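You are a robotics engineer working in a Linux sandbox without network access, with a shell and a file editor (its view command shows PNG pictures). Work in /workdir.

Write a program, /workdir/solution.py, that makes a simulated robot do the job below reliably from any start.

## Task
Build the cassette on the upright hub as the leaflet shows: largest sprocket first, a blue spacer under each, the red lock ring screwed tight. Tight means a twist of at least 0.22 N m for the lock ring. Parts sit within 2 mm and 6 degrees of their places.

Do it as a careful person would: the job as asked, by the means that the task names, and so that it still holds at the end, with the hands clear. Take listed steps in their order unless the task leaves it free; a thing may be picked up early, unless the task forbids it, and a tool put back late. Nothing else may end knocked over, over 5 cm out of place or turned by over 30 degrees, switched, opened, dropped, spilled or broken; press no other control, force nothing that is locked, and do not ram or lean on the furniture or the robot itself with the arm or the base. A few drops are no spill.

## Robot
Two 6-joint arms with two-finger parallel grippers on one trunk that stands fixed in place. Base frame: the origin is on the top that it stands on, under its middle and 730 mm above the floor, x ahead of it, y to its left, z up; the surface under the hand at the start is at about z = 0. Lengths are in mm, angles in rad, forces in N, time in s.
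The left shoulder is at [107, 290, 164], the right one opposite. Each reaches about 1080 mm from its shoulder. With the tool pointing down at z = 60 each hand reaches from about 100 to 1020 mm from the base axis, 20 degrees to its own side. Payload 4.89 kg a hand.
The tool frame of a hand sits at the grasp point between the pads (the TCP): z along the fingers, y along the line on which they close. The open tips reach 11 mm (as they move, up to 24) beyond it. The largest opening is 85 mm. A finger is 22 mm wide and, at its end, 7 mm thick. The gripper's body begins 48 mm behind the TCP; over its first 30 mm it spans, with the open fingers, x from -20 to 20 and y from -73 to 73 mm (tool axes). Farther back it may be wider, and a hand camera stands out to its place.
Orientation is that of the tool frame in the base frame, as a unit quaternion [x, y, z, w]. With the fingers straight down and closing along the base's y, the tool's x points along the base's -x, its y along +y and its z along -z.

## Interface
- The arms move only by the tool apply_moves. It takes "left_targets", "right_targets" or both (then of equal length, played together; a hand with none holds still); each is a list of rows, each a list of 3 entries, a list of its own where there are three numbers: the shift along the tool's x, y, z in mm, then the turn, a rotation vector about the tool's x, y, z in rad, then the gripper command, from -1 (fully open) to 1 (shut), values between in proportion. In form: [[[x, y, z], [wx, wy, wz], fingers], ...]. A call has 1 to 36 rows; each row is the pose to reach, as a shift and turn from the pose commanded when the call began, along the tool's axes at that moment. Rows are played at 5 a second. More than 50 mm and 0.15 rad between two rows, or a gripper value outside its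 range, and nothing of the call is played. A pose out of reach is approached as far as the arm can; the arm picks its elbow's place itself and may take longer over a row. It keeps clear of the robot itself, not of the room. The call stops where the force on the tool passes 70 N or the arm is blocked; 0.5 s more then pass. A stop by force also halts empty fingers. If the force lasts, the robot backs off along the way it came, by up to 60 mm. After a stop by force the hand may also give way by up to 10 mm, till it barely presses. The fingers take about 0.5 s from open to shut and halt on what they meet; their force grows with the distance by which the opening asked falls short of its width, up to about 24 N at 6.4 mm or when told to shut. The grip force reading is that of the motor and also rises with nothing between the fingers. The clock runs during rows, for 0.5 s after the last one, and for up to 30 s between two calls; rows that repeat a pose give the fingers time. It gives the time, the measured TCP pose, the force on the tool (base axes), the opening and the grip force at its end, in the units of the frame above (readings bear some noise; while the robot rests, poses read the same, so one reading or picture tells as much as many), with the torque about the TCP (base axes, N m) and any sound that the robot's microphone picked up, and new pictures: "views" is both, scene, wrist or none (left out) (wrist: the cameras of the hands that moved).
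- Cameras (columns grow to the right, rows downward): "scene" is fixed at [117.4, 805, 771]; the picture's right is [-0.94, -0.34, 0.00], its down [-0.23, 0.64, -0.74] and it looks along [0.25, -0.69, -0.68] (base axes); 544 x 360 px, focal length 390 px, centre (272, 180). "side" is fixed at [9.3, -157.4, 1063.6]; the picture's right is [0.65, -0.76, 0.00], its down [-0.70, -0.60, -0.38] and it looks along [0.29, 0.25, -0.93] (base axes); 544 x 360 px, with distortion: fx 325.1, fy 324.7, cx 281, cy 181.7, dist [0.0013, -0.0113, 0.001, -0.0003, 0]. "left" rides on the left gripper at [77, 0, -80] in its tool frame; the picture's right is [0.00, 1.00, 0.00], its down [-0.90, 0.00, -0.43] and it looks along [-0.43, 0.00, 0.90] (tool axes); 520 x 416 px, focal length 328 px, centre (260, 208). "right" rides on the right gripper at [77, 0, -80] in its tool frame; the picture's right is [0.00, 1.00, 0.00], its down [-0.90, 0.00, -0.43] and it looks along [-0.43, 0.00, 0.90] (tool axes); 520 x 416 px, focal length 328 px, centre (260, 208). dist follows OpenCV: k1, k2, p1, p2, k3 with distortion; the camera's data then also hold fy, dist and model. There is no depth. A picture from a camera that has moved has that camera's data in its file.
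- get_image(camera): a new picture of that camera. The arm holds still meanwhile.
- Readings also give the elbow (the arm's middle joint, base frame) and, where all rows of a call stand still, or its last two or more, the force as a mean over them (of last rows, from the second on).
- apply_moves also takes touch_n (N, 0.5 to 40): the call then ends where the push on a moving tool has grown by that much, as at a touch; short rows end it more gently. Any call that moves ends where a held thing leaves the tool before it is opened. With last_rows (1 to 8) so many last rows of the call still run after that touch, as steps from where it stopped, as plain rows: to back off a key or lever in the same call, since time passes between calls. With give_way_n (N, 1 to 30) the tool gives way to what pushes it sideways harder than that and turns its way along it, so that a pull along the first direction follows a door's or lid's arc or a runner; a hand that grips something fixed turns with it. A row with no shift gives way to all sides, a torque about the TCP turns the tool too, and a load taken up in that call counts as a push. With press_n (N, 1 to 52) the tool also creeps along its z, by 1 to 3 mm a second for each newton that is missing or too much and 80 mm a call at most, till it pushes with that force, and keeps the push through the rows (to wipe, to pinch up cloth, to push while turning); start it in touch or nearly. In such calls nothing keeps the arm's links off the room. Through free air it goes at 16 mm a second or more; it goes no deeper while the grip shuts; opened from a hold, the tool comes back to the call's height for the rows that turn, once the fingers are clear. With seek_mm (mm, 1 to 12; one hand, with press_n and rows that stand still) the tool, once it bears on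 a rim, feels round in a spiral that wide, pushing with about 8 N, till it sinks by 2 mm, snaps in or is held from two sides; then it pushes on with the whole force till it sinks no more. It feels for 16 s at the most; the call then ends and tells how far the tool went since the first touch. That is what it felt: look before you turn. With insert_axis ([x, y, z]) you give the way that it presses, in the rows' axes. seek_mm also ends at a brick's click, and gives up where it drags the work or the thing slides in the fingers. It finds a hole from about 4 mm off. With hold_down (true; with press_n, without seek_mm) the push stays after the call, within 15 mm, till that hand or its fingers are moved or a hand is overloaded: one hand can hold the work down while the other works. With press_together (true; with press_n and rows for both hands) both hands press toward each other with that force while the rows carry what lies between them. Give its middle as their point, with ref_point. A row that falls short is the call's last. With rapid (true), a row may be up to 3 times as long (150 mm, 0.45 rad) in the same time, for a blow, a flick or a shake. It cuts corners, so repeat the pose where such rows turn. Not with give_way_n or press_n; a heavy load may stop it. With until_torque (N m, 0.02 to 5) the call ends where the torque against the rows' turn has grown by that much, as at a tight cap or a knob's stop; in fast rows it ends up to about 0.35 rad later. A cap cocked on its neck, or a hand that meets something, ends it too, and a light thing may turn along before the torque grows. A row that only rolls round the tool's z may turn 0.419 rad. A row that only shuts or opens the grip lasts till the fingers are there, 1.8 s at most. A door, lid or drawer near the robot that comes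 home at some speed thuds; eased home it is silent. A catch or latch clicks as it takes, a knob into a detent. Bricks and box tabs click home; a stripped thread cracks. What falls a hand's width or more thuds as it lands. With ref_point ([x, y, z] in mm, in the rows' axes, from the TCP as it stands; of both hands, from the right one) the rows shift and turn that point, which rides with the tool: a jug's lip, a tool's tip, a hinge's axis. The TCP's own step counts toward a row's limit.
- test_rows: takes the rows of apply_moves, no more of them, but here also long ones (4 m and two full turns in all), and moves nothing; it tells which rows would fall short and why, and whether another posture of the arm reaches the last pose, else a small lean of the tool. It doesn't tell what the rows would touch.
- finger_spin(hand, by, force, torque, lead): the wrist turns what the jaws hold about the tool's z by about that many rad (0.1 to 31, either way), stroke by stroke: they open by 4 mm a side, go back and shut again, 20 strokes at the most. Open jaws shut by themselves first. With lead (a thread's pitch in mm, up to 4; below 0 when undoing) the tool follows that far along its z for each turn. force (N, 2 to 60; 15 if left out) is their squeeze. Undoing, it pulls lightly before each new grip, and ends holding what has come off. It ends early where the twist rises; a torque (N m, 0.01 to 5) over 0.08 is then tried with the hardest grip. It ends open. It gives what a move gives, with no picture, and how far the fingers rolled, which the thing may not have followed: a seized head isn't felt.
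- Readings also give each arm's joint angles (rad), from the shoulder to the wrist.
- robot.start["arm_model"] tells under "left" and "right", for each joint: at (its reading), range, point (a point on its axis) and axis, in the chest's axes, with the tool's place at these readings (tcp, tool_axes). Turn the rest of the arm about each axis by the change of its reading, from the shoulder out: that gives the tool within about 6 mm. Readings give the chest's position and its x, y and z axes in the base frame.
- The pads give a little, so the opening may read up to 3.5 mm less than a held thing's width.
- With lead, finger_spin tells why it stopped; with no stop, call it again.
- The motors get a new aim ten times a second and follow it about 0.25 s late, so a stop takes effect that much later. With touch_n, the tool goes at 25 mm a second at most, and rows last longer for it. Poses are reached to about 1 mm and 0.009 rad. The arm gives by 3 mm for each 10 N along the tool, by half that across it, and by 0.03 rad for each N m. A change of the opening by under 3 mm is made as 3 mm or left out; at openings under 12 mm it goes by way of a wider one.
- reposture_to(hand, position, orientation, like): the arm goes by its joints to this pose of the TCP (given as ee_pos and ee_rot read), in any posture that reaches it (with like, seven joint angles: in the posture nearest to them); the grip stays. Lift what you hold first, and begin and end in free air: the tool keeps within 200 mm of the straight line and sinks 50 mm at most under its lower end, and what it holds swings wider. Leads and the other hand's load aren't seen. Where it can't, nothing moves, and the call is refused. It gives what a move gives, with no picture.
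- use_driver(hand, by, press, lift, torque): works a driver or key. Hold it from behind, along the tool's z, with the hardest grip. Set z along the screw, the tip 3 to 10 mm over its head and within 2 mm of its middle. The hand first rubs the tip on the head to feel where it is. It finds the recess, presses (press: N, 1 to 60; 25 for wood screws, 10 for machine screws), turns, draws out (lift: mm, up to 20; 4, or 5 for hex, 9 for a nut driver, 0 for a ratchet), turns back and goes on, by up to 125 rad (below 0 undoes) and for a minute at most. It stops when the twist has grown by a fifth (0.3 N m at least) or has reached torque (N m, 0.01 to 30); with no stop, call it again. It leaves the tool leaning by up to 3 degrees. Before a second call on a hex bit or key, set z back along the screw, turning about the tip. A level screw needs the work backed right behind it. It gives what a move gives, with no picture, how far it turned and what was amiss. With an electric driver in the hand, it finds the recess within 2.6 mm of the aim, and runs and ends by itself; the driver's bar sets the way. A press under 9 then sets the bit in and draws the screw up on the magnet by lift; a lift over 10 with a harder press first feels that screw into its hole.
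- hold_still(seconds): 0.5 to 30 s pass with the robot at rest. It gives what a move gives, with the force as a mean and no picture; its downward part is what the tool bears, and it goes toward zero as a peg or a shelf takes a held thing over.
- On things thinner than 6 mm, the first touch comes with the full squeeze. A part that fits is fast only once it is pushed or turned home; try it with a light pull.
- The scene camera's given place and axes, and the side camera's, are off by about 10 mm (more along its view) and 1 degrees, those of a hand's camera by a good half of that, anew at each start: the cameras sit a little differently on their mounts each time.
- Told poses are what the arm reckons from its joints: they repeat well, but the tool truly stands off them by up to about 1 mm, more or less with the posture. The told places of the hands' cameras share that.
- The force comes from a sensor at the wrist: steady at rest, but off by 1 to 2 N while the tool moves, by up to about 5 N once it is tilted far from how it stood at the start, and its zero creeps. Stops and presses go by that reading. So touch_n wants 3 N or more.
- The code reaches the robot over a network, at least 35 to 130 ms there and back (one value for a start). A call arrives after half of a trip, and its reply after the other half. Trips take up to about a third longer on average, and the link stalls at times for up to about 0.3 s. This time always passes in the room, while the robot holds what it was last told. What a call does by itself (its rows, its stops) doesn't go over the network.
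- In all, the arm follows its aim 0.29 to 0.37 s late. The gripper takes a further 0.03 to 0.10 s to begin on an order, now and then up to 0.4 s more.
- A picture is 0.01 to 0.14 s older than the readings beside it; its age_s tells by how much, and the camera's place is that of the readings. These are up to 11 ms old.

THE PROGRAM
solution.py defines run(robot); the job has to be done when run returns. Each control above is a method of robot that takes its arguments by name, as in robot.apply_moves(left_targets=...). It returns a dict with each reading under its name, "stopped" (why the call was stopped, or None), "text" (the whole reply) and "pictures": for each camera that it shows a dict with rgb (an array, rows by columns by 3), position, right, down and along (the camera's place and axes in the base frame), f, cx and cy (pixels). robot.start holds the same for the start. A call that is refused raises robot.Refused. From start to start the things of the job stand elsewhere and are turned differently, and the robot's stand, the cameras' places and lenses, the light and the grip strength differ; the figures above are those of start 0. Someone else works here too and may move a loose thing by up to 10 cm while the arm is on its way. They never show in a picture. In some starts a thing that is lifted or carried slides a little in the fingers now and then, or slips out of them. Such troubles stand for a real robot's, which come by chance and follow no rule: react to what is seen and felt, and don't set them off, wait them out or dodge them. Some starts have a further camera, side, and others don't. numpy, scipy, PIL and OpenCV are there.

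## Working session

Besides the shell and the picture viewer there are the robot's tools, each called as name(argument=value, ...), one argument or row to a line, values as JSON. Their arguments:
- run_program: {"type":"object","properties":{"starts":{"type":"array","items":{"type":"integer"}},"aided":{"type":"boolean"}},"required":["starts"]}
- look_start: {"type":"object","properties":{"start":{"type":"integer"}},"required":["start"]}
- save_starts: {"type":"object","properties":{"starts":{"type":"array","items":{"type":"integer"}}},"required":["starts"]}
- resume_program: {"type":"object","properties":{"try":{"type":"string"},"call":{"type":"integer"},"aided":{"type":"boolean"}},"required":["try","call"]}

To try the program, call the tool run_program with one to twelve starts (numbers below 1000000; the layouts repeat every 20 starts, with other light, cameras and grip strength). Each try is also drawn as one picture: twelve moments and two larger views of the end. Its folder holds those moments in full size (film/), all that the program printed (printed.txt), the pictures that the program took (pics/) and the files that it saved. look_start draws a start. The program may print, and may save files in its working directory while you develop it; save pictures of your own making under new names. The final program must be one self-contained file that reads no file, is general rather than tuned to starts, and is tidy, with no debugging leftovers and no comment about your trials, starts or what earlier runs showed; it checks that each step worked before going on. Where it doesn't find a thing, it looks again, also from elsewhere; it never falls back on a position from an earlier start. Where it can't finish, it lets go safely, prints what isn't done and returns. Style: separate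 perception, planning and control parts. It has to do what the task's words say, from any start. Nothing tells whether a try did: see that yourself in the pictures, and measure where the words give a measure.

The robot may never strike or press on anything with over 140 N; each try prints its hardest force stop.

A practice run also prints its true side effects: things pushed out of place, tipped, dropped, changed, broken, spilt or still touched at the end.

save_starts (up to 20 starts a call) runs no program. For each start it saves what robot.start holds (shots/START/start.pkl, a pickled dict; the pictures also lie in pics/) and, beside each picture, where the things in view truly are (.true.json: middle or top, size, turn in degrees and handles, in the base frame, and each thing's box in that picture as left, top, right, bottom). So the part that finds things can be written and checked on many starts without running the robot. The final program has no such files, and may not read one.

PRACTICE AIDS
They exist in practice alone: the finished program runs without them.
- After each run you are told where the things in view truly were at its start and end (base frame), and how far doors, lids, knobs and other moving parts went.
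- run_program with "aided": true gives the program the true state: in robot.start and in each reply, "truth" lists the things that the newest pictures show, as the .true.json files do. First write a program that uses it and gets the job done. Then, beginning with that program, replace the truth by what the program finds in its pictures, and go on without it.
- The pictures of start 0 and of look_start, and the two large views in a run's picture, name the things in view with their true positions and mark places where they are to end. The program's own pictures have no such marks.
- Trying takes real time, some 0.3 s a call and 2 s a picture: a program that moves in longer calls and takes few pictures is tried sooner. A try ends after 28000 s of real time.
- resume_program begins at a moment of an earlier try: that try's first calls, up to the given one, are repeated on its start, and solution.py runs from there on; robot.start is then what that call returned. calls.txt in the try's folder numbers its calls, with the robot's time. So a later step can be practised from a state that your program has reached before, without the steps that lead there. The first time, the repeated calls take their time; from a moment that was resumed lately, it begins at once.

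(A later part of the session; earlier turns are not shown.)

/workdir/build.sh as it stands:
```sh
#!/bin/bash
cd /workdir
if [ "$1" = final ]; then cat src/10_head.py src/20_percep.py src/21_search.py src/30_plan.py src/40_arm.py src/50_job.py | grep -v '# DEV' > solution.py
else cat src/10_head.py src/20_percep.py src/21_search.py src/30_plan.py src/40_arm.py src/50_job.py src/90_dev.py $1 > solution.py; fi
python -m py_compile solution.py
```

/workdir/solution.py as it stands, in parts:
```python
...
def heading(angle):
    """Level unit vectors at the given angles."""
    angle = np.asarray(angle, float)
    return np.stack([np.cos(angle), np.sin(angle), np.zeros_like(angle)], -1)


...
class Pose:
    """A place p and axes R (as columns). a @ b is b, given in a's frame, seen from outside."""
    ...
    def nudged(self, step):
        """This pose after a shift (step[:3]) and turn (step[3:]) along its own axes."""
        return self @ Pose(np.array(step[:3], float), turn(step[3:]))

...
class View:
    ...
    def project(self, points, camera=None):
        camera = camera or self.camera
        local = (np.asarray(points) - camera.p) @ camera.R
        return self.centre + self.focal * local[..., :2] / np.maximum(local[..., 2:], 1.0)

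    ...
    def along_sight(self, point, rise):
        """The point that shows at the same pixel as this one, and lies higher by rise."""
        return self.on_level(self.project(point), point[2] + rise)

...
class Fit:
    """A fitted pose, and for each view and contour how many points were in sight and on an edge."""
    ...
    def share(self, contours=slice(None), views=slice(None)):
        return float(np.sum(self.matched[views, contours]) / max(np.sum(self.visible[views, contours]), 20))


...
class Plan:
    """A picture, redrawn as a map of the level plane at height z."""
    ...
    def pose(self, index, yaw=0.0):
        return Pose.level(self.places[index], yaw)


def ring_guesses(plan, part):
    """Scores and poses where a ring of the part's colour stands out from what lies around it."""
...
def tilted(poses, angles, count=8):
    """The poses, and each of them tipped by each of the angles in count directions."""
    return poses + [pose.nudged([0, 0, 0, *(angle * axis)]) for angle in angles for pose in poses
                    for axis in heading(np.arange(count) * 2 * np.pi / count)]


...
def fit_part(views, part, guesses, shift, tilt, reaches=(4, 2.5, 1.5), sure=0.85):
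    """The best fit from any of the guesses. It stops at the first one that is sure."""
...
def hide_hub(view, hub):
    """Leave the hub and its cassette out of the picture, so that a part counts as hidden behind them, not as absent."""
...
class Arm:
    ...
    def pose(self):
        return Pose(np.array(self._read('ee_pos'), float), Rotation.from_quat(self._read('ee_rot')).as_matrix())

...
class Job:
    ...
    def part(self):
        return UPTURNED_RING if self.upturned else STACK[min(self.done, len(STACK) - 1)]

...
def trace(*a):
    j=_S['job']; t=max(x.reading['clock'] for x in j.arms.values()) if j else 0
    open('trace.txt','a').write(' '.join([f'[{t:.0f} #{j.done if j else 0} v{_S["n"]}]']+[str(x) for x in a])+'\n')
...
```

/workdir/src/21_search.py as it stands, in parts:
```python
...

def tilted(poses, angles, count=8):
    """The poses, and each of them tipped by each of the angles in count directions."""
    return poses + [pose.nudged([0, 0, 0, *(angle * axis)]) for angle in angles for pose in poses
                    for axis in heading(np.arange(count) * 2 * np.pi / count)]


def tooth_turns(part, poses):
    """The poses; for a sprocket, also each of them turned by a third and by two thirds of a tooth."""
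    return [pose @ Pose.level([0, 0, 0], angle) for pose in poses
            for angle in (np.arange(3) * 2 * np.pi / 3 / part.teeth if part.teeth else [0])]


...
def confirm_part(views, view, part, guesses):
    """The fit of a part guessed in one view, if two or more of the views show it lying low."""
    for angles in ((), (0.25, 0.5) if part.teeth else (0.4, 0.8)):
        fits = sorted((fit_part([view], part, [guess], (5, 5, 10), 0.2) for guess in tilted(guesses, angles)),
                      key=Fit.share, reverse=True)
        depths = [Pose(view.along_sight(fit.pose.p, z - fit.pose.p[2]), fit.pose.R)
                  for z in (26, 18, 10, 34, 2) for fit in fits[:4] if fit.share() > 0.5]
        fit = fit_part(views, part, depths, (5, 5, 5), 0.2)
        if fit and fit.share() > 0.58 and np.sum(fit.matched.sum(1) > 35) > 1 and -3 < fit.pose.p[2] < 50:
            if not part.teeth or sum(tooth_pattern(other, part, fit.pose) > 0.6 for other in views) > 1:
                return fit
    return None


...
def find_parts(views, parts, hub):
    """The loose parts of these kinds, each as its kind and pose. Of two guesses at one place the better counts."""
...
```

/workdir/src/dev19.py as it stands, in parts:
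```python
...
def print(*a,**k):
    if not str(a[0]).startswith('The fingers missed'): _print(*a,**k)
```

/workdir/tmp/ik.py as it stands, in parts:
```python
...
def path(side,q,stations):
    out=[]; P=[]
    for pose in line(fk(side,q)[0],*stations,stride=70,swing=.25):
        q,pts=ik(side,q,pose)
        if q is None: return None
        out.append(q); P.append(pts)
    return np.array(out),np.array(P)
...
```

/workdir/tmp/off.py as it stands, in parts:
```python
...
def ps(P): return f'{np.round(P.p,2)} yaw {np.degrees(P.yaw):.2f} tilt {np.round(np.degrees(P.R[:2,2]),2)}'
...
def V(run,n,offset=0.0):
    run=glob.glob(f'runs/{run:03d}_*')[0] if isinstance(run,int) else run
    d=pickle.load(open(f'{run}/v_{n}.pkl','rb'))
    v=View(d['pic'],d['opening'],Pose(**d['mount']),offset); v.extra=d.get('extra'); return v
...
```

```bash
cd /workdir; for d in runs/051_*; do echo "== $d"; grep -vE "mount|felt|hub " $d/trace.txt | cut -c1-220; done
```

```text
== runs/051_start480015
[35 #0 v9] survey right False 16[ 416 -250   27] 12[ 315 -250   27] 11[314 -40  26] 18[416 -40  26] 17[ 213 -145   26] 14[ 416 -145   27] 13[212 -40  26] 15[ 315 -145   27]
[78 #0 v17] survey left False lo[384 510  15] sp[314 415  28] sp[315 325  28] sp[315 235  27] sp[220 235  26] sp[220 325  27] sp[219 415  27] sp[410 326  27] sp[410 236  27]
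[99 #16 v19] side up 1.0 0.66
[108 #16 v20] side up 0.94 0.6
[108 #16 v20] pick lock ring [383.9, 509.2, 14.0] y-0.0 t[0.3, 28.1] hand 90 0.51
[114 #16 v20] grip 39.2 bite 5.2 [ 0.7  0.3 -0.8] [-0.2  0.3  0. ]
[133 #16 v20] taken 39.2 [-0.1  1.3  1.1] [ 3.8 -1.9 -1.9]
[153 #16 v21] stop right [215.3, 95.4, 36.4] y-9.8 t[-0.1, 0.2] [0.2 0.4 0.5] stopped in row 21 (right hand): the force on the tool changed by as much as was asked; the commanded pose now lies on the row's line, as far a
[165 #16 v24] survey left False lo[216  96  18]
[171 #16 v26] side up 0.81 0.98
[180 #16 v27] side up 0.64 0.97
[180 #16 v27] pick upturned lock ring [214.8, 95.4, 21.7] y-0.0 t[0.0, 0.0] hand 0 0.0
[186 #16 v27] grip 40.0 bite 10.0 [-0.3  0.4  0.1] [-0.6  0.  -0.2]
[204 #16 v27] taken 40.0 [0.8 0.5 1.5] [ 3.7 -3.  -2.3]
[216 #16 v28] held [-0.0, -0.3, -18.5] y0.0 t[0.8, 0.1]
[219 #16 v29] held [0.1, -0.2, -18.7] y-0.0 t[0.4, -0.1]
[219 #16 v29] RING OK
== runs/051_start5
[35 #0 v9] survey right False 16[ 416 -252   27] 14[ 416 -147   26] 18[417 -42  25] 12[ 314 -251   27] 11[315 -41  25] 17[ 213 -146   26] 13[213 -41  25] 15[ 314 -146   26]
[78 #0 v17] survey left False sp[313 415  28] sp[220 235  26] sp[314 325  27] sp[315 235  26] sp[219 415  28] sp[219 325  27] sp[410 236  26] sp[409 326  27]
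[103 #16 v20] survey left False
[111 #16 v23] survey right False
[127 #16 v29] survey left True
[144 #16 v35] survey right True
[144 #16 v35] TROUBLE no lock ring is to be seen
[161 #16 v39] survey left False lo[400 504  17]
[167 #16 v41] side up 0.92 0.73
[176 #16 v42] side up 0.82 0.51
[176 #16 v42] pick lock ring [400.8, 502.3, 18.3] y-0.0 t[-0.5, 43.3] hand 89 0.46
[182 #16 v42] grip 39.6 bite 8.7 [ 1.   0.3 -0.8] [-0.2  0.  -0.4]
[201 #16 v42] taken 39.6 [ 1.6 -2.   0. ] [ 0.2  0.5 -1.3]
[232 #16 v46] survey left False lo[215  94  14]
[240 #16 v48] side up 0.8 0.99
[248 #16 v49] side up 0.68 0.98
[248 #16 v49] pick upturned lock ring [214.1, 94.4, 23.0] y-0.0 t[0.0, 0.0] hand -1 0.0
[255 #16 v49] grip 40.1 bite 9.4 [-0.6 -0.1  0.4] [-0.3  0.1 -0.7]
[271 #16 v49] taken 40.1 [ 0.1 -0.7 -1.3] [ 1.5 -1.5 -0.7]
[284 #16 v50] held [-2.1, 0.0, -18.3] y0.0 t[0.3, 0.2]
[286 #16 v51] held [-2.2, 0.1, -18.4] y0.0 t[-0.2, 0.4]
[286 #16 v51] RING OK
== runs/051_start610009
[35 #0 v9] survey right False 14[ 417 -145   25] 12[ 315 -250   26] 18[417 -40  25] 16[ 417 -250   26] 17[ 213 -145   26] 11[315 -40  25] 15[ 315 -145   26] 13[212 -40  25]
[77 #0 v17] survey left False sp[314 415  28] sp[314 325  28] sp[219 325  28] sp[314 235  28] sp[220 235  28] sp[219 414  28] sp[410 325  27] lo[430 443  23] sp[409 235  28]
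[110 #16 v19] side up 0.72 0.79
[119 #16 v20] side up 0.72 0.65
[131 #16 v21] side up 0.74 0.67
[131 #16 v21] pick lock ring [430.4, 442.6, 21.4] y0.0 t[0.0, 0.0] hand 0 0.0
[137 #16 v21] grip 39.5 bite 5.2 [0.3 0.1 0.3] [-0.6 -0.1  0. ]
[155 #16 v21] taken 39.5 [-1.7 -0.1  3.6] [-5.6  2.6  0.9]
[187 #16 v25] survey left False
[196 #16 v28] survey right False lo[215  95  16]
[203 #16 v30] side up 0.73 0.93
[212 #16 v31] side up 0.6 0.87
[212 #16 v31] pick upturned lock ring [215.1, 95.6, 21.6] y0.0 t[0.0, 0.0] hand 0 0.0
[218 #16 v31] grip 40.0 bite 9.8 [-1.1  0.8  4. ] [-0.2 -0.2 -0.5]
[236 #16 v31] taken 40.0 [-1.6  0.4  3.4] [-5.2  1.8  0.1]
[248 #16 v32] held [-1.6, 0.1, -18.5] y0.0 t[0.7, 0.1]
[250 #16 v33] held [-1.5, 0.1, -18.7] y0.0 t[0.1, 0.7]
[250 #16 v33] RING OK
```

```bash
cd /workdir; cat tmp/off.py; export OMP_NUM_THREADS=1; python - <<'E'
import sys; sys.path.insert(0,'tmp'); sys.path.insert(0,'.')
from off import *
import solution as S, pickle, numpy as np, cv2
S.trace=lambda *a:None
d='runs/051_start5'
ims=[]
for ns in ([15,16,17],[18,19,20],[24,25,26,27,28,29],[37,38,39]):
    views=[V(d,n) for n in ns]
    views=[v[0] if isinstance(v,tuple) else v for v in views]
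    print(ns)
    for n,v in zip(ns,views):
        plan=S.Plan(v,S.POST_SEAT,1.5)
        g=S.ring_guesses(plan,S.LOCK_RING)
        px=v.project(np.array([401,502,18.]))
        print('  ',n,np.round(v.camera.p),np.round(px),[(round(s,2),np.round(p[0].p[:2])) for s,p in g])
        for s,p in g:
            if np.linalg.norm(p[0].p[:2]-[401,502])<30:
                for angles in ((),(0.4,0.8)):
                    fits=sorted((S.fit_part([v],S.LOCK_RING,[q],(5,5,10),0.2) for q in S.tilted(p,angles)),key=S.Fit.share,reverse=True)
                    print('     ',[(round(f.share(),2),S.ps(f.pose)) for f in fits[:3]])
                    depths=[S.Pose(v.along_sight(f.pose.p,z-f.pose.p[2]),f.pose.R) for z in (26,18,10,34,2) for f in fits[:4] if f.share()>0.5]
                    f=S.fit_part(views,S.LOCK_RING,depths,(5,5,5),0.2)
                    if f: print('       ->',round(f.share(),2),S.ps(f.pose),f.visible.tolist(),f.matched.tolist())
        x,y=np.round(px).astype(int)
        if 0<x<520 and 0<y<416:
            c=cv2.getRectSubPix(v.rgb,(80,80),(float(x),float(y))); ims.append(cv2.resize(c,(240,240),interpolation=cv2.INTER_CUBIC))
while len(ims)%5: ims.append(ims[0]*0)
cv2.imwrite('tmp/r5.png',np.vstack([np.hstack(ims[k:k+5]) for k in range(0,len(ims),5)])[...,::-1])
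E
```

```text
import sys,pickle,glob,os
sys.path.insert(0,'tmp')
from geo import gam,mont,crop
for f in sorted(glob.glob('src/[123]0_*.py'))+sorted(glob.glob('src/2[1-9]_*.py')): exec(compile(open(f).read(),f,'exec'))
def ps(P): return f'{np.round(P.p,2)} yaw {np.degrees(P.yaw):.2f} tilt {np.round(np.degrees(P.R[:2,2]),2)}'
np.set_printoptions(suppress=True,linewidth=200)
def V(run,n,offset=0.0):
    run=glob.glob(f'runs/{run:03d}_*')[0] if isinstance(run,int) else run
    d=pickle.load(open(f'{run}/v_{n}.pkl','rb'))
    v=View(d['pic'],d['opening'],Pose(**d['mount']),offset); v.extra=d.get('extra'); return v
def overlay(v,items,u=260,w=260,h=110,s=3,g=.7):
    im=np.ascontiguousarray(gam(crop(v.rgb,u,w,h,s),g))
    for C,P in items:
        for c in C:
            pts,q,n,vis,fo=locate_edges(v,c,P,1.5); uv=v.project(P.apply(pts)); e=((uv-q)*n).sum(1)
            for (a,b),vi,f,ee in zip((uv-.5-[u-h,w-h])*s,vis,fo,e):
                if vi: cv2.circle(im,(int(a*16),int(b*16)),14,(0,255,0) if f and abs(ee)<.9 else (255,0,0),-1,cv2.LINE_AA,4)
    return im
[15, 16, 17]
   15 [352. 225. 379.] [508. 253.] [(np.float64(0.47), array([397., 501.])), (np.float64(0.38), array([397., 483.])), (np.float64(0.16), array([418., -43.]))]
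      [(0.24, '[397.2, 501.4, 23.4] y0.0 t[5.2, 10.4]')]
      [(0.59, '[396.4, 501.7, 27.9] y0.4 t[-2.1, 22.6]'), (0.44, '[401.0, 501.8, 24.5] y-5.0 t[-15.8, 32.6]'), (0.39, '[396.9, 501.4, 24.2] y3.3 t[5.6, 28.1]')]
       -> 0.43 [399.0, 506.2, 18.8] y0.2 t[-1.8, 28.6] [[58, 0], [72, 42], [72, 57]] [[22, 0], [33, 12], [32, 30]]
      [(0.27, '[398.7, 484.5, 29.5] y0.0 t[0.1, 15.9]')]
      [(0.27, '[398.7, 484.5, 29.5] y0.0 t[0.1, 15.9]'), (0.26, '[400.9, 482.6, 25.5] y4.6 t[32.1, 11.2]'), (0.22, '[394.6, 485.7, 28.0] y1.5 t[14.8, 25.3]')]
   16 [382. 365. 379.] [382. 224.] [(np.float64(0.51), array([398., 490.])), (np.float64(0.12), array([335.,  95.]))]
      [(0.15, '[396.7, 490.4, 26.5] y0.0 t[-2.0, 3.1]')]
      [(0.46, '[397.8, 489.6, 27.5] y-0.1 t[-0.2, -54.9]'), (0.35, '[398.5, 493.9, 27.5] y3.8 t[26.0, 38.4]'), (0.33, '[397.7, 492.6, 26.3] y-0.6 t[-32.3, 34.2]')]
   17 [352. 495. 379.] [264. 250.] [(np.float64(0.7), array([398., 498.]))]
      [(0.34, '[399.3, 498.2, 22.0] y0.0 t[9.3, -13.8]')]
      [(0.64, '[399.1, 498.8, 18.6] y-3.8 t[-8.8, -44.5]'), (0.55, '[397.7, 499.7, 29.4] y0.5 t[-2.2, 29.6]'), (0.54, '[398.1, 499.6, 30.4] y4.4 t[-0.4, 29.4]')]
       -> 0.53 [400.0, 503.2, 17.3] y3.9 t[1.3, 39.9] [[0, 0], [72, 21], [72, 50]] [[0, 0], [39, 1], [46, 27]]
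[18, 19, 20]
   18 [351. 224. 379.] [507. 254.] [(np.float64(0.52), array([396., 503.])), (np.float64(0.38), array([396., 482.])), (np.float64(0.16), array([418., -43.]))]
      [(0.46, '[396.2, 502.0, 26.2] y0.0 t[-4.9, 16.8]')]
      [(0.52, '[396.4, 501.4, 25.1] y0.7 t[-3.4, 22.3]'), (0.46, '[396.2, 502.0, 26.2] y0.0 t[-4.9, 16.8]'), (0.43, '[396.4, 502.7, 25.1] y2.5 t[-0.8, 16.8]')]
       -> 0.42 [397.5, 500.2, 23.4] y1.4 t[-8.3, 30.5] [[72, 0], [72, 38], [72, 56]] [[23, 0], [19, 27], [30, 31]]
      [(0.36, '[394.9, 482.9, 35.0] y0.0 t[-1.1, 29.4]')]
      [(0.36, '[394.9, 482.9, 35.0] y0.0 t[-1.1, 29.4]'), (0.23, '[398.9, 483.1, 22.7] y1.1 t[-12.2, 4.7]'), (0.21, '[398.1, 481.7, 21.5] y0.4 t[-16.5, -2.1]')]
   19 [382. 365. 379.] [382. 224.] [(np.float64(0.51), array([398., 490.])), (np.float64(0.13), array([338.,  96.]))]
      [(0.17, '[397.4, 490.5, 26.6] y0.0 t[-3.2, 3.5]')]
      [(0.45, '[398.0, 490.0, 28.2] y-0.9 t[-1.7, -54.7]'), (0.32, '[398.7, 493.6, 27.0] y2.7 t[27.6, 36.4]'), (0.32, '[397.5, 493.5, 27.0] y-2.7 t[-28.3, 37.1]')]
   20 [351. 495. 379.] [265. 250.] [(np.float64(0.7), array([398., 498.]))]
      [(0.28, '[398.8, 496.6, 27.3] y0.0 t[13.8, -10.6]')]
      [(0.62, '[399.1, 499.0, 19.4] y-3.8 t[-8.7, -44.8]'), (0.54, '[398.0, 499.7, 30.3] y4.6 t[-2.2, 29.0]'), (0.53, '[397.2, 499.7, 30.8] y-3.5 t[-5.6, 29.4]')]
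       -> 0.68 [401.4, 504.5, 5.6] y3.9 t[-0.5, 41.9] [[0, 0], [72, 0], [72, 46]] [[0, 0], [13, 0], [71, 46]]
[24, 25, 26, 27, 28, 29]
   24 [442.  94. 379.] [624. 173.] [(np.float64(0.15), array([510., -66.])), (np.float64(0.14), array([416., -41.])), (np.float64(0.13), array([498., 100.]))]
   25 [281. 124. 379.] [596. 317.] [(np.float64(0.15), array([ 315., -145.])), (np.float64(0.13), array([ 214., -145.])), (np.float64(0.12), array([369.,   2.]))]
   26 [292. 265. 379.] [471. 307.] [(np.float64(0.45), array([389., 487.])), (np.float64(0.16), array([318.,   3.]))]
      [(0.4, '[388.8, 486.4, 25.7] y0.0 t[0.2, 10.2]')]
      [(0.4, '[388.8, 486.4, 25.7] y0.0 t[0.2, 10.2]'), (0.39, '[391.8, 487.5, 26.0] y0.4 t[13.6, 16.2]'), (0.38, '[391.8, 484.9, 23.5] y2.2 t[33.9, 5.4]')]
   27 [442. 285. 378.] [455. 172.] [(np.float64(0.42), array([400., 485.])), (np.float64(0.39), array([399., 504.])), (np.float64(0.16), array([525.,  86.]))]
      [(0.17, '[400.8, 483.9, 27.4] y0.0 t[0.1, 11.5]')]
      [(0.26, '[401.9, 485.5, 27.7] y-0.4 t[-17.7, 20.7]'), (0.25, '[399.7, 486.5, 30.2] y0.2 t[-1.1, 25.6]'), (0.22, '[400.0, 484.9, 26.9] y0.7 t[14.2, 19.4]')]
      [(0.47, '[397.7, 504.8, 16.7] y0.0 t[6.0, 31.1]')]
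      [(0.54, '[398.8, 504.8, 18.9] y-3.9 t[-0.5, 27.3]'), (0.54, '[397.8, 504.5, 19.2] y3.4 t[4.5, 27.7]'), (0.51, '[398.5, 503.5, 21.0] y-0.4 t[2.1, 27.7]')]
       -> 0.48 [399.3, 502.1, 19.7] y9.1 t[-1.3, 37.8] [[0, 0], [0, 0], [50, 0], [72, 0], [72, 54], [72, 54]] [[0, 0], [0, 0], [27, 0], [21, 0], [35, 27], [42, 28]]
   28 [452. 515. 379.] [248. 159.] [(np.float64(0.73), array([402., 498.]))]
      [(0.31, '[401.4, 497.2, 24.4] y0.0 t[-15.6, -7.0]')]
      [(0.63, '[401.4, 498.3, 19.6] y4.5 t[10.6, -40.8]'), (0.62, '[401.4, 498.3, 19.6] y-9.0 t[11.3, -40.7]'), (0.62, '[401.0, 498.3, 16.9] y-4.6 t[10.7, -40.0]')]
       -> 0.28 [399.9, 497.2, 15.4] y-1.2 t[-0.5, -38.7] [[0, 0], [0, 0], [42, 47], [72, 66], [72, 48], [72, 48]] [[0, 0], [0, 0], [2, 4], [2, 1], [42, 23], [37, 19]]
   29 [331. 514. 379.] [246. 268.] [(np.float64(0.74), array([398., 498.]))]
      [(0.37, '[399.1, 497.2, 22.9] y0.0 t[8.0, -10.3]')]
      [(0.62, '[398.7, 498.8, 18.6] y-5.6 t[-13.1, -40.7]'), (0.58, '[398.4, 498.0, 19.0] y3.1 t[-14.7, -35.2]'), (0.56, '[397.8, 498.0, 20.9] y5.9 t[-16.2, -36.0]')]
       -> 0.28 [399.9, 496.9, 12.0] y1.7 t[-0.9, -39.2] [[0, 0], [0, 0], [41, 44], [72, 65], [72, 48], [72, 48]] [[0, 0], [0, 0], [3, 6], [5, 1], [39, 26], [31, 20]]
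[37, 38, 39]
   37 [352. 223. 379.] [508. 253.] [(np.float64(0.51), array([397., 502.])), (np.float64(0.39), array([397., 482.])), (np.float64(0.16), array([419., -44.]))]
      [(0.22, '[397.6, 500.7, 24.1] y0.0 t[14.1, 5.2]')]
      [(0.54, '[396.6, 501.1, 25.9] y3.8 t[-2.2, 23.5]'), (0.54, '[396.7, 501.5, 26.1] y-2.4 t[-5.2, 21.8]'), (0.53, '[396.6, 501.0, 26.0] y0.7 t[-3.3, 23.5]')]
       -> 0.44 [398.2, 500.2, 23.7] y0.8 t[-5.1, 30.8] [[72, 0], [72, 38], [72, 57]] [[22, 0], [17, 30], [39, 30]]
      [(0.33, '[395.1, 483.2, 33.5] y0.0 t[-1.5, 26.0]')]
      [(0.33, '[395.1, 483.2, 33.5] y0.0 t[-1.5, 26.0]'), (0.26, '[401.3, 481.8, 26.0] y7.1 t[30.9, 16.9]'), (0.21, '[399.1, 481.4, 20.8] y0.0 t[-8.9, -9.0]')]
   38 [382. 364. 379.] [384. 224.] [(np.float64(0.5), array([399., 490.])), (np.float64(0.14), array([340.,  94.]))]
      [(0.13, '[398.8, 490.4, 26.0] y0.0 t[-1.7, 0.9]')]
      [(0.5, '[398.6, 489.7, 27.5] y-0.1 t[-0.2, -54.9]'), (0.35, '[398.0, 493.7, 27.5] y-4.0 t[-26.5, 39.3]'), (0.32, '[399.2, 493.5, 27.1] y2.8 t[27.3, 36.5]')]
   39 [352. 494. 379.] [265. 250.] [(np.float64(0.71), array([398., 498.]))]
      [(0.27, '[398.8, 497.5, 25.9] y0.0 t[11.0, -13.5]')]
      [(0.63, '[398.9, 498.8, 19.4] y-3.8 t[-8.7, -45.1]'), (0.55, '[397.7, 499.7, 28.5] y0.8 t[-3.9, 29.3]'), (0.55, '[397.4, 499.6, 28.7] y-3.6 t[-5.1, 29.2]')]
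       -> 0.93 [399.6, 504.2, 17.0] y-0.0 t[-0.1, 42.4] [[0, 0], [72, 0], [72, 48]] [[0, 0], [60, 0], [71, 48]]
```

View /workdir/tmp/r5.png

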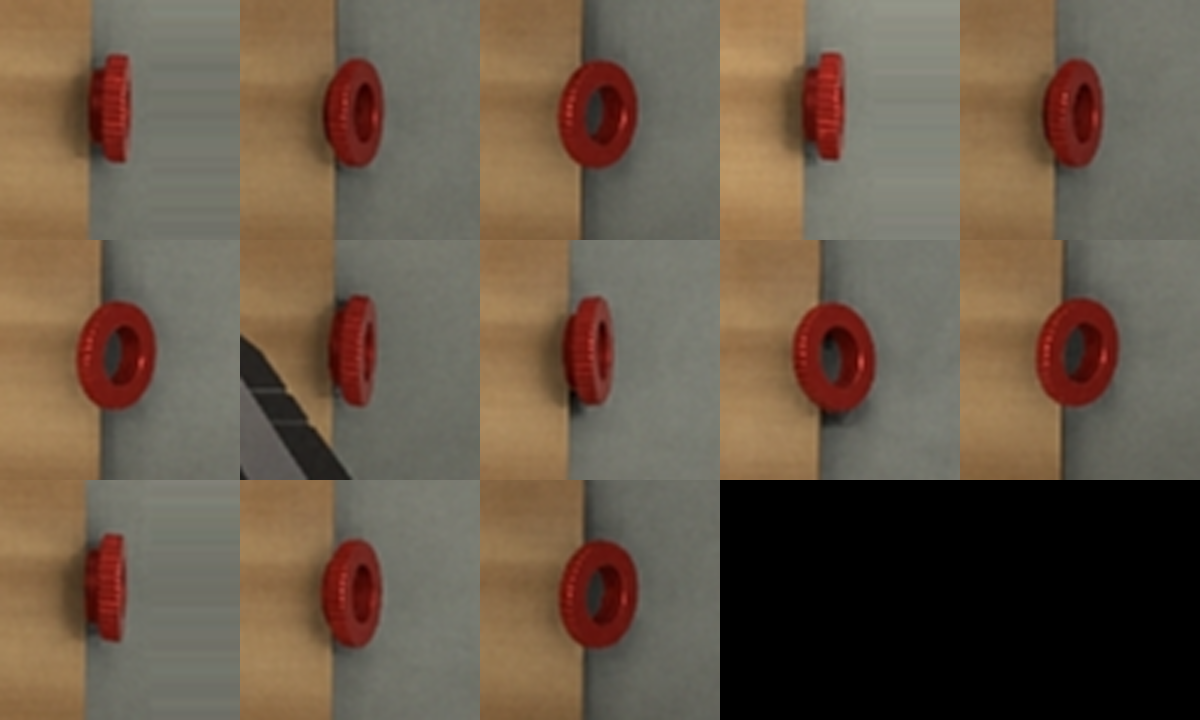

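```bash
cd /workdir; export OMP_NUM_THREADS=1; cat > tmp/t7.py <<'E'
import sys; sys.path.insert(0,'tmp'); sys.path.insert(0,'.')
from off import V
import solution as S, pickle, numpy as np, glob, re, time
S.trace=lambda *a:None
def tilted2(poses,angles,depth,count=8):
    return poses+[p.nudged([0,0,-depth,*(a*ax)]).nudged([0,0,depth,0,0,0]) for a in angles for p in poses for ax in S.heading(np.arange(count)*2*np.pi/count)]
def make(depth,again):
    def confirm_part(views, view, part, guesses):
        for angles in ((), (0.25, 0.5) if part.teeth else (0.4, 0.8)):
            fits = sorted((S.fit_part([view], part, [guess], (5, 5, 10), 0.2) for guess in tilted2(guesses, angles, depth*part.height)), key=S.Fit.share, reverse=True)
            depths = [S.Pose(view.along_sight(fit.pose.p, z - fit.pose.p[2]), fit.pose.R) for z in (26, 18, 10, 34, 2) for fit in fits[:4] if fit.share() > 0.5]
            fit = S.fit_part(views, part, depths, (5, 5, 5), 0.2)
            if fit and again: fit=S.fit_part(views,part,[fit.pose],(5,5,5),0.2,(6,4,2.5,1.5))
            if fit and fit.share() > 0.58 and np.sum(fit.matched.sum(1) > 35) > 1 and -3 < fit.pose.p[2] < 50:
                return fit
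    return confirm_part
sets=[('runs/051_start5',ns) for ns in ([15,16,17],[18,19,20],[24,25,26,27,28,29],[37,38,39])]
for d in sorted(glob.glob('runs/04[2349]_*')+glob.glob('runs/05*')+glob.glob('runs/037_*')):
    if glob.glob(d+'/v_17.pkl') and d!='runs/051_start5':
        t=open(d+'/trace.txt').read(); m=re.search(r'v(\d+)\] survey left',t)
        if m: n=int(m.group(1)); sets.append((d,[n-2,n-1,n]))
k=int(sys.argv[1])
for d,ns in sets[k::2]:
    views=[V(d,n) for n in ns]; h=S.Pose(**views[0].extra['hub']); out=[]
    for depth,again in ((0,0),(0.5,0),(0.5,1),(0.7,1)):
        c=make(depth,again); res=[]
        for v in views:
            for s,p in S.ring_guesses(S.Plan(v,S.POST_SEAT,1.5),S.LOCK_RING):
                if s>0.3:
                    f=c(views,v,S.LOCK_RING,p); res.append(f and (round(f.share(),2),int(np.degrees(f.pose.tilt))))
        out.append(' '.join(f'{r[0]}/{r[1]}' if r else '-' for r in res))
    print(d[5:],ns[0],' | '.join(out),flush=True)
E
(timeout 200 python tmp/t7.py 0 > tmp/t7a.txt 2>&1 & timeout 200 python tmp/t7.py 1 > tmp/t7b.txt 2>&1; wait); cat tmp/t7a.txt tmp/t7b.txt | cut -c1-200
```

```text
051_start5 15 - - - - | - - 0.9/48 0.9/48 | 0.9/47 - 0.9/48 0.89/48 | 0.9/47 - 0.89/48 0.89/48
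051_start5 24 - - - - - | - - - 0.99/48 0.99/48 | - - 0.98/48 0.99/48 0.99/48 | - - 0.98/48 0.98/48 0.99/48
037_start1009 15 0.99/0 0.99/0 0.99/0 | 0.99/0 0.99/0 0.99/0 | 0.99/0 0.99/0 0.99/0 | 0.99/0 0.99/0 0.99/0
037_start127 15 0.85/1 0.85/1 0.85/1 | 0.85/1 0.85/1 0.85/1 | 0.85/1 0.85/1 0.85/1 | 0.85/1 0.85/1 0.85/1
037_start41 15 0.98/0 0.99/0 0.99/0 | 0.98/0 0.99/0 0.99/0 | 0.98/0 0.98/0 0.98/0 | 0.98/0 0.98/0 0.98/0
037_start62 15 - | - | - | -
042_start0 15 0.99/0 0.99/0 | 0.99/0 0.99/0 | 1.0/0 1.0/0 | 1.0/0 1.0/0
042_start2011 15 0.97/0 0.97/0 0.97/0 | 0.97/0 0.97/0 0.97/0 | 0.97/0 0.97/0 0.97/0 | 0.97/0 0.97/0 0.97/0
042_start3013 15 0.97/0 0.97/0 0.97/0 | 0.97/0 0.97/0 0.97/0 | 0.97/0 0.97/0 0.97/0 | 0.97/0 0.97/0 0.97/0
042_start4014 15 0.98/0 0.98/0 0.98/0 | 0.98/0 0.98/0 0.98/0 | 0.98/0 0.98/0 0.99/0 | 0.98/0 0.98/0 0.99/0
042_start6 15 - 0.93/30 0.93/30 | 0.93/30 0.93/30 0.93/30 | 0.93/30 0.93/30 0.93/30 | 0.93/30 0.93/30 0.93/30
042_start70018 15 0.97/0 0.97/0 0.96/0 | 0.97/0 0.97/0 0.96/0 | 0.96/0 0.97/0 0.96/0 | 0.96/0 0.97/0 0.96/0
043_start28 15 1.0/0 1.0/0 1.0/0 | 1.0/0 1.0/0 1.0/0 | 1.0/0 1.0/0 1.0/0 | 1.0/0 1.0/0 1.0/0
043_start31 15 0.96/0 0.96/0 0.96/0 | 0.96/0 0.96/0 0.96/0 | 0.96/0 0.96/0 0.96/0 | 0.96/0 0.96/0 0.96/0
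043_start33 15 0.98/0 0.98/0 0.98/0 | 0.98/0 0.98/0 0.98/0 | 0.98/0 0.98/0 0.98/0 | 0.98/0 0.98/0 0.98/0
044_start28 15 1.0/0 1.0/0 1.0/0 | 1.0/0 1.0/0 1.0/0 | 1.0/0 1.0/0 1.0/0 | 1.0/0 1.0/0 1.0/0
044_start31 15 1.0/0 1.0/0 1.0/0 | 1.0/0 1.0/0 1.0/0 | 1.0/0 1.0/0 1.0/0 | 1.0/0 1.0/0 1.0/0
049_start0 15 0.99/0 0.99/0 | 0.99/0 0.99/0 | 0.99/0 0.99/0 | 0.99/0 0.99/0
049_start3 15 0.99/0 0.99/0 | 0.99/0 0.99/0 | 1.0/0 1.0/0 | 1.0/0 1.0/0
050_start1 15 0.98/1 0.98/1 0.97/1 | 0.98/1 0.98/1 0.97/1 | 0.97/1 0.98/1 0.97/1 | 0.97/1 0.98/1 0.97/1
050_start7 15 0.99/1 0.99/1 0.99/1 | 0.99/1 0.99/1 0.99/1 | 0.99/1 0.99/1 0.99/1 | 0.99/1 0.99/1 0.99/1
051_start480015 15 0.93/28 0.94/28 0.94/28 | 0.94/27 0.94/28 0.94/28 | 0.94/27 0.94/28 0.94/28 | 0.94/27 0.94/28 0.94/28
051_start5 18 - - - - | - - - 0.9/48 | 0.91/48 - - 0.89/48 | 0.91/48 - 0.9/48 0.9/48
051_start5 37 - - - 0.93/47 | - - - 0.93/48 | 0.93/48 - - 0.93/47 | 0.93/48 - 0.94/48 0.93/47
037_start104 15 0.94/0 0.93/0 0.93/0 | 0.94/0 0.93/0 0.93/0 | 0.93/0 0.93/0 0.93/0 | 0.93/0 0.93/0 0.93/0
037_start146 15 0.85/30 0.86/29 0.85/30 | 0.85/30 0.86/29 0.85/30 | 0.85/30 0.85/30 0.85/30 | 0.85/30 0.85/30 0.85/30
037_start50015 15 - 0.87/28 0.92/28 | - 0.87/28 0.92/28 | - 0.92/28 0.92/28 | - 0.92/28 0.92/28
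037_start83 15 0.99/1 0.99/1 | 0.99/1 0.99/1 | 0.99/1 0.99/1 | 0.99/1 0.99/1
042_start123459 15 0.94/0 0.93/0 0.92/0 | 0.94/0 0.93/0 0.92/0 | 0.93/0 0.93/0 0.93/0 | 0.93/0 0.93/0 0.93/0
042_start3 15 0.98/0 0.98/0 0.98/0 | 0.98/0 0.98/0 0.98/0 | 0.98/0 0.98/0 0.98/0 | 0.98/0 0.98/0 0.98/0
042_start345676 15 0.98/0 0.97/0 0.98/0 | 0.98/0 0.97/0 0.98/0 | 0.97/0 0.97/0 0.97/0 | 0.97/0 0.97/0 0.97/0
042_start5 15 - - - 0.8/46 | - - 0.91/47 0.93/48 | 0.92/48 - 0.93/48 0.93/48 | 0.92/48 - 0.93/48 0.93/48
042_start60017 15 0.99/0 0.99/0 0.99/0 | 0.99/0 0.99/0 0.99/0 | 0.99/0 0.99/0 0.99/0 | 0.99/0 0.99/0 0.99/0
042_start8 15 1.0/0 1.0/0 1.0/0 | 1.0/0 1.0/0 1.0/0 | 1.0/0 1.0/0 1.0/0 | 1.0/0 1.0/0 1.0/0
043_start30 15 0.99/0 0.99/0 0.99/0 | 0.99/0 0.99/0 0.99/0 | 0.99/0 0.99/0 0.99/0 | 0.99/0 0.99/0 0.99/0
043_start32 15 0.81/1 0.81/1 0.83/1 | 0.81/1 0.81/1 0.83/1 | 0.81/1 0.81/1 0.81/1 | 0.81/1 0.81/1 0.81/1
043_start34 15 0.81/2 0.8/2 0.81/6 | 0.81/2 0.8/2 0.81/6 | 0.82/2 0.81/2 0.82/3 | 0.82/2 0.81/2 0.82/3
044_start30 15 0.97/0 0.98/0 0.97/0 | 0.97/0 0.98/0 0.97/0 | 0.98/0 0.98/0 0.98/0 | 0.98/0 0.98/0 0.98/0
044_start32 15 0.78/1 0.79/1 0.78/1 | 0.78/1 0.79/1 0.78/1 | 0.78/1 0.78/1 0.78/1 | 0.78/1 0.78/1 0.78/1
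049_start1 15 0.98/1 0.98/1 0.99/1 | 0.98/1 0.98/1 0.99/1 | 0.98/1 0.98/1 0.98/1 | 0.98/1 0.98/1 0.98/1
049_start5 15 - - - - | - - - 0.92/48 | 0.93/48 - - 0.93/48 | 0.93/48 - 0.93/48 0.93/48
050_start5 15 0.6/42 - - - | - - 0.92/48 0.91/48 | 0.92/48 - 0.92/48 0.92/48 | 0.93/48 - 0.93/48 0.92/48
050_start9 15 1.0/0 1.0/0 1.0/0 | 1.0/0 1.0/0 1.0/0 | 1.0/0 1.0/0 1.0/0 | 1.0/0 1.0/0 1.0/0
051_start610009 15 0.85/0 0.86/0 0.86/0 | 0.85/0 0.86/0 0.86/0 | 0.86/0 0.86/0 0.86/0 | 0.86/0 0.86/0 0.86/0
```

```bash
cd /workdir; export OMP_NUM_THREADS=1; cp solution.py tmp/sol_before.py; python - <<'E'
p='src/21_search.py'; s=open(p).read()
old=s[s.index('def tilted('):s.index('def tooth_turns')]
new='''def tilted(poses, angles, count=8, depth=0.0):
    """The poses, and each of them tipped by each of the angles in count directions, about a point this far under it."""
    return poses + [pose.nudged([0, 0, -depth, *(angle * axis)]).nudged([0, 0, depth, 0, 0, 0])
                    for angle in angles for pose in poses for axis in heading(np.arange(count) * 2 * np.pi / count)]


'''
s=s.replace(old,new)
s=s.replace('''        fits = sorted((fit_part([view], part, [guess], (5, 5, 10), 0.2) for guess in tilted(guesses, angles)),
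                      key=Fit.share, reverse=True)
''','''        fits = sorted((fit_part([view], part, [guess], (5, 5, 10), 0.2)
                       for guess in tilted(guesses, angles, depth=part.height / 2)), key=Fit.share, reverse=True)
''')
s=s.replace('''        fit = fit_part(views, part, depths, (5, 5, 5), 0.2)
''','''        fit = fit_part(views, part, depths, (5, 5, 5), 0.2)
        if fit and part.tint:
            fit = fit_part(views, part, [fit.pose], (5, 5, 5), 0.2, (6, 4, 2.5, 1.5))
''')
open(p,'w').write(s)
E
./build.sh; awk 'length>120{print FILENAME": "FNR}' src/21_search.py
cat > tmp/t8.py <<'E'
import sys; sys.path.insert(0,'tmp'); sys.path.insert(0,'.')
from off import V
import solution as S, sol_before as B, numpy as np, glob, re
S.trace=B.trace=lambda *a:None
sets=[]
for d in ['runs/051_start5','runs/051_start610009','runs/037_start62','runs/037_start127','runs/044_start32','runs/043_start34','runs/042_start6','runs/050_start9']:
    t=open(d+'/trace.txt').read()
    for side in ('left','right'):
        n=int(re.search(r'v(\d+)\] survey '+side,t).group(1)); sets.append((d,side,[n-2,n-1,n]))
for d,side,ns in sorted(sets,key=lambda s:s[1])[int(sys.argv[1])::2]:
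    out=[]
    for M in (B,S):
        views=[V(d,n) for n in ns]; h=M.Pose(**views[0].extra['hub'])
        f=M.find_parts(views,list(dict.fromkeys(M.STACK)),h)
        out.append(sorted((k.name[:2],*np.round(p.p).astype(int).tolist()) for k,p in f))
    same=len(out[0])==len(out[1]) and all(any(a[0]==b[0] and np.abs(np.subtract(a[1:],b[1:])).max()<=2 for b in out[1]) for a in out[0])
    print(d[5:],side,len(out[0]),len(out[1]),'same' if same else out,flush=True)
E
(timeout 250 python tmp/t8.py 0 > tmp/t7a.txt 2>&1 & timeout 250 python tmp/t8.py 1 > tmp/t7b.txt 2>&1; wait); cat tmp/t7a.txt tmp/t7b.txt | cut -c1-500; grep -E "survey" runs/037_start62/trace.txt | head -3 | cut -c1-250
```

```text
src/21_search.py: 224
051_start5 left 8 9 [[('sp', 219, 325, 27), ('sp', 219, 415, 28), ('sp', 220, 235, 26), ('sp', 313, 415, 28), ('sp', 314, 325, 27), ('sp', 315, 235, 26), ('sp', 409, 326, 27), ('sp', 410, 236, 26)], [('lo', 400, 504, 17), ('sp', 219, 325, 27), ('sp', 219, 415, 28), ('sp', 220, 235, 26), ('sp', 313, 415, 28), ('sp', 314, 325, 27), ('sp', 315, 235, 26), ('sp', 409, 326, 27), ('sp', 410, 236, 26)]]
037_start62 left 8 8 same
044_start32 left 9 8 [[('lo', 362, 433, 23), ('sp', 219, 234, 27), ('sp', 219, 324, 27), ('sp', 219, 414, 27), ('sp', 314, 324, 28), ('sp', 314, 414, 28), ('sp', 315, 234, 27), ('sp', 410, 235, 28), ('sp', 410, 325, 26)], [('lo', 362, 433, 23), ('sp', 219, 324, 27), ('sp', 219, 414, 27), ('sp', 220, 234, 27), ('sp', 314, 324, 28), ('sp', 314, 414, 28), ('sp', 315, 234, 27), ('sp', 410, 235, 27)]]
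042_start6 left 9 9 same
051_start5 right 8 8 same
037_start62 right 8 8 same
044_start32 right 8 8 same
051_start610009 left 9 9 same
037_start127 left 9 9 same
043_start34 left 9 9 same
050_start9 left 9 9 same
051_start610009 right 8 8 same
037_start127 right 8 8 same
[35 #0 v9] survey right False 12[ 364 -299   27] 15[ 364 -195   27] 14[ 466 -195   27] 13[263 -89  26] 16[ 466 -300   27] 18[466 -91  27] 11[364 -90  27] 17[ 263 -194   27]
[81 #0 v17] survey left False sp[364 365  28] sp[364 276  28] sp[270 185  27] sp[365 186  27] sp[270 275  27] sp[269 365  28] sp[460 186  27] sp[460 276  27] 11[220  66  16]
[777 #15 v97] survey right False 11[364 -90  26] 11[214  42  -1]
```

```bash
cd /workdir; export OMP_NUM_THREADS=1; python - <<'E'
p='src/21_search.py'; s=open(p).read()
s=s.replace('''            fit = fit_part(views, part, [fit.pose], (5, 5, 5), 0.2, (6, 4, 2.5, 1.5))
''','''            fit = max(fit, fit_part(views, part, [fit.pose], (5, 5, 5), 0.2, (6, 4, 2.5, 1.5)), key=Fit.share)
''')
open(p,'w').write(s)
E
./build.sh; sed -i "s/for side in ('left','right')/for side in ('left',)/" tmp/t8.py
(timeout 250 python tmp/t8.py 0 > tmp/t7a.txt 2>&1 & timeout 250 python tmp/t8.py 1 > tmp/t7b.txt 2>&1; wait); cat tmp/t7a.txt tmp/t7b.txt | cut -c1-60
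./build.sh final;  awk 'length>120{print FILENAME": "FNR}' solution.py; grep -c "DEV\|trace" solution.py; cp solution.py old/solution_v3_final.py; rm -rf old/src_v3; cp -r src old/src_v3
```

```text
051_start5 left 8 9 [[('sp', 219, 325, 27), ('sp', 219, 415,
037_start62 left 8 8 same
044_start32 left 9 8 [[('lo', 362, 433, 23), ('sp', 219, 234
042_start6 left 9 9 same
051_start610009 left 9 9 same
037_start127 left 9 9 same
043_start34 left 9 9 same
050_start9 left 9 9 same
0
```

```bash
cd /workdir; export OMP_NUM_THREADS=1; ./build.sh; python - <<'E'
import sys; sys.path.insert(0,'tmp'); sys.path.insert(0,'.')
from off import V
import solution as S, numpy as np, cv2
d='runs/044_start32'; views=[V(d,n) for n in (15,16,17)]; ims=[]
for v in views: S.hide_hub(v,S.Pose(**v.extra['hub']))
for v in views:
    for s,p in S.ring_guesses(S.Plan(v,S.POST_SEAT,1.5),S.SPACER):
        if np.linalg.norm(p[0].p[:2]-[410,325])<25 or np.linalg.norm(p[0].p[:2]-[410,235])<25:
            for angles in ((),(0.4,0.8)):
                fits=sorted((S.fit_part([v],S.SPACER,[q],(5,5,10),0.2) for q in S.tilted(p,angles,depth=1.5)),key=S.Fit.share,reverse=True)
                depths=[S.Pose(v.along_sight(f.pose.p,z-f.pose.p[2]),f.pose.R) for z in (26,18,10,34,2) for f in fits[:4] if f.share()>0.5]
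                f=S.fit_part(views,S.SPACER,depths,(5,5,5),0.2)
                print(round(s,2),np.round(p[0].p),angles,[round(f.share(),2) for f in fits[:3]],f and (round(f.share(),2),S.ps(f.pose),f.matched.tolist()))
cv2.imwrite('tmp/r5.png',np.hstack([v.rgb for v in views])[...,::-1])
E
./build.sh final
```

```text
0.52 [409. 326.  24.] () [0.7] (0.56, '[410.0, 324.8, 26.6] y-0.3 t[4.4, -0.5]', [[50, 33], [45, 22], [52, 22]])
0.52 [409. 326.  24.] (0.4, 0.8) [0.75, 0.7, 0.7] (0.56, '[410.0, 324.8, 26.6] y0.6 t[4.5, -0.4]', [[50, 32], [45, 25], [52, 22]])
0.49 [409. 236.  24.] () [0.63] (0.64, '[410.2, 235.1, 27.3] y-0.4 t[3.0, -3.4]', [[50, 30], [58, 40], [54, 38]])
0.49 [409. 236.  24.] (0.4, 0.8) [0.68, 0.65, 0.65] (0.66, '[410.0, 235.2, 27.6] y0.9 t[0.3, -3.0]', [[51, 30], [61, 37], [57, 48]])
0.56 [409. 325.  24.] () [0.57] (0.56, '[410.0, 324.8, 26.6] y0.4 t[4.4, -0.9]', [[51, 33], [46, 22], [51, 24]])
0.56 [409. 325.  24.] (0.4, 0.8) [0.6, 0.6, 0.59] (0.56, '[410.0, 324.8, 26.7] y0.7 t[4.1, -1.0]', [[50, 31], [46, 22], [53, 23]])
0.54 [410. 235.  24.] () [0.65] (0.66, '[410.1, 235.1, 27.5] y0.0 t[1.1, -3.5]', [[49, 28], [59, 40], [58, 46]])
0.54 [410. 235.  24.] (0.4, 0.8) [0.71, 0.68, 0.68] (0.67, '[410.1, 235.2, 27.6] y-1.6 t[1.7, -3.2]', [[50, 30], [59, 40], [60, 46]])
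0.51 [411. 234.  24.] () [0.79] (0.67, '[410.1, 235.2, 27.7] y0.0 t[0.9, -3.3]', [[49, 30], [59, 40], [59, 47]])
0.51 [411. 234.  24.] (0.4, 0.8) [0.8, 0.8, 0.79] (0.67, '[410.1, 235.2, 27.6] y-0.4 t[1.2, -3.4]', [[48, 30], [58, 41], [60, 47]])
0.49 [411. 324.  24.] () [0.83] (0.56, '[410.1, 324.8, 26.5] y0.1 t[4.5, -0.6]', [[50, 35], [46, 23], [51, 22]])
0.49 [411. 324.  24.] (0.4, 0.8) [0.83, 0.81, 0.78] (0.57, '[410.0, 324.8, 26.7] y0.6 t[4.1, -0.7]', [[51, 31], [46, 25], [53, 22]])
```

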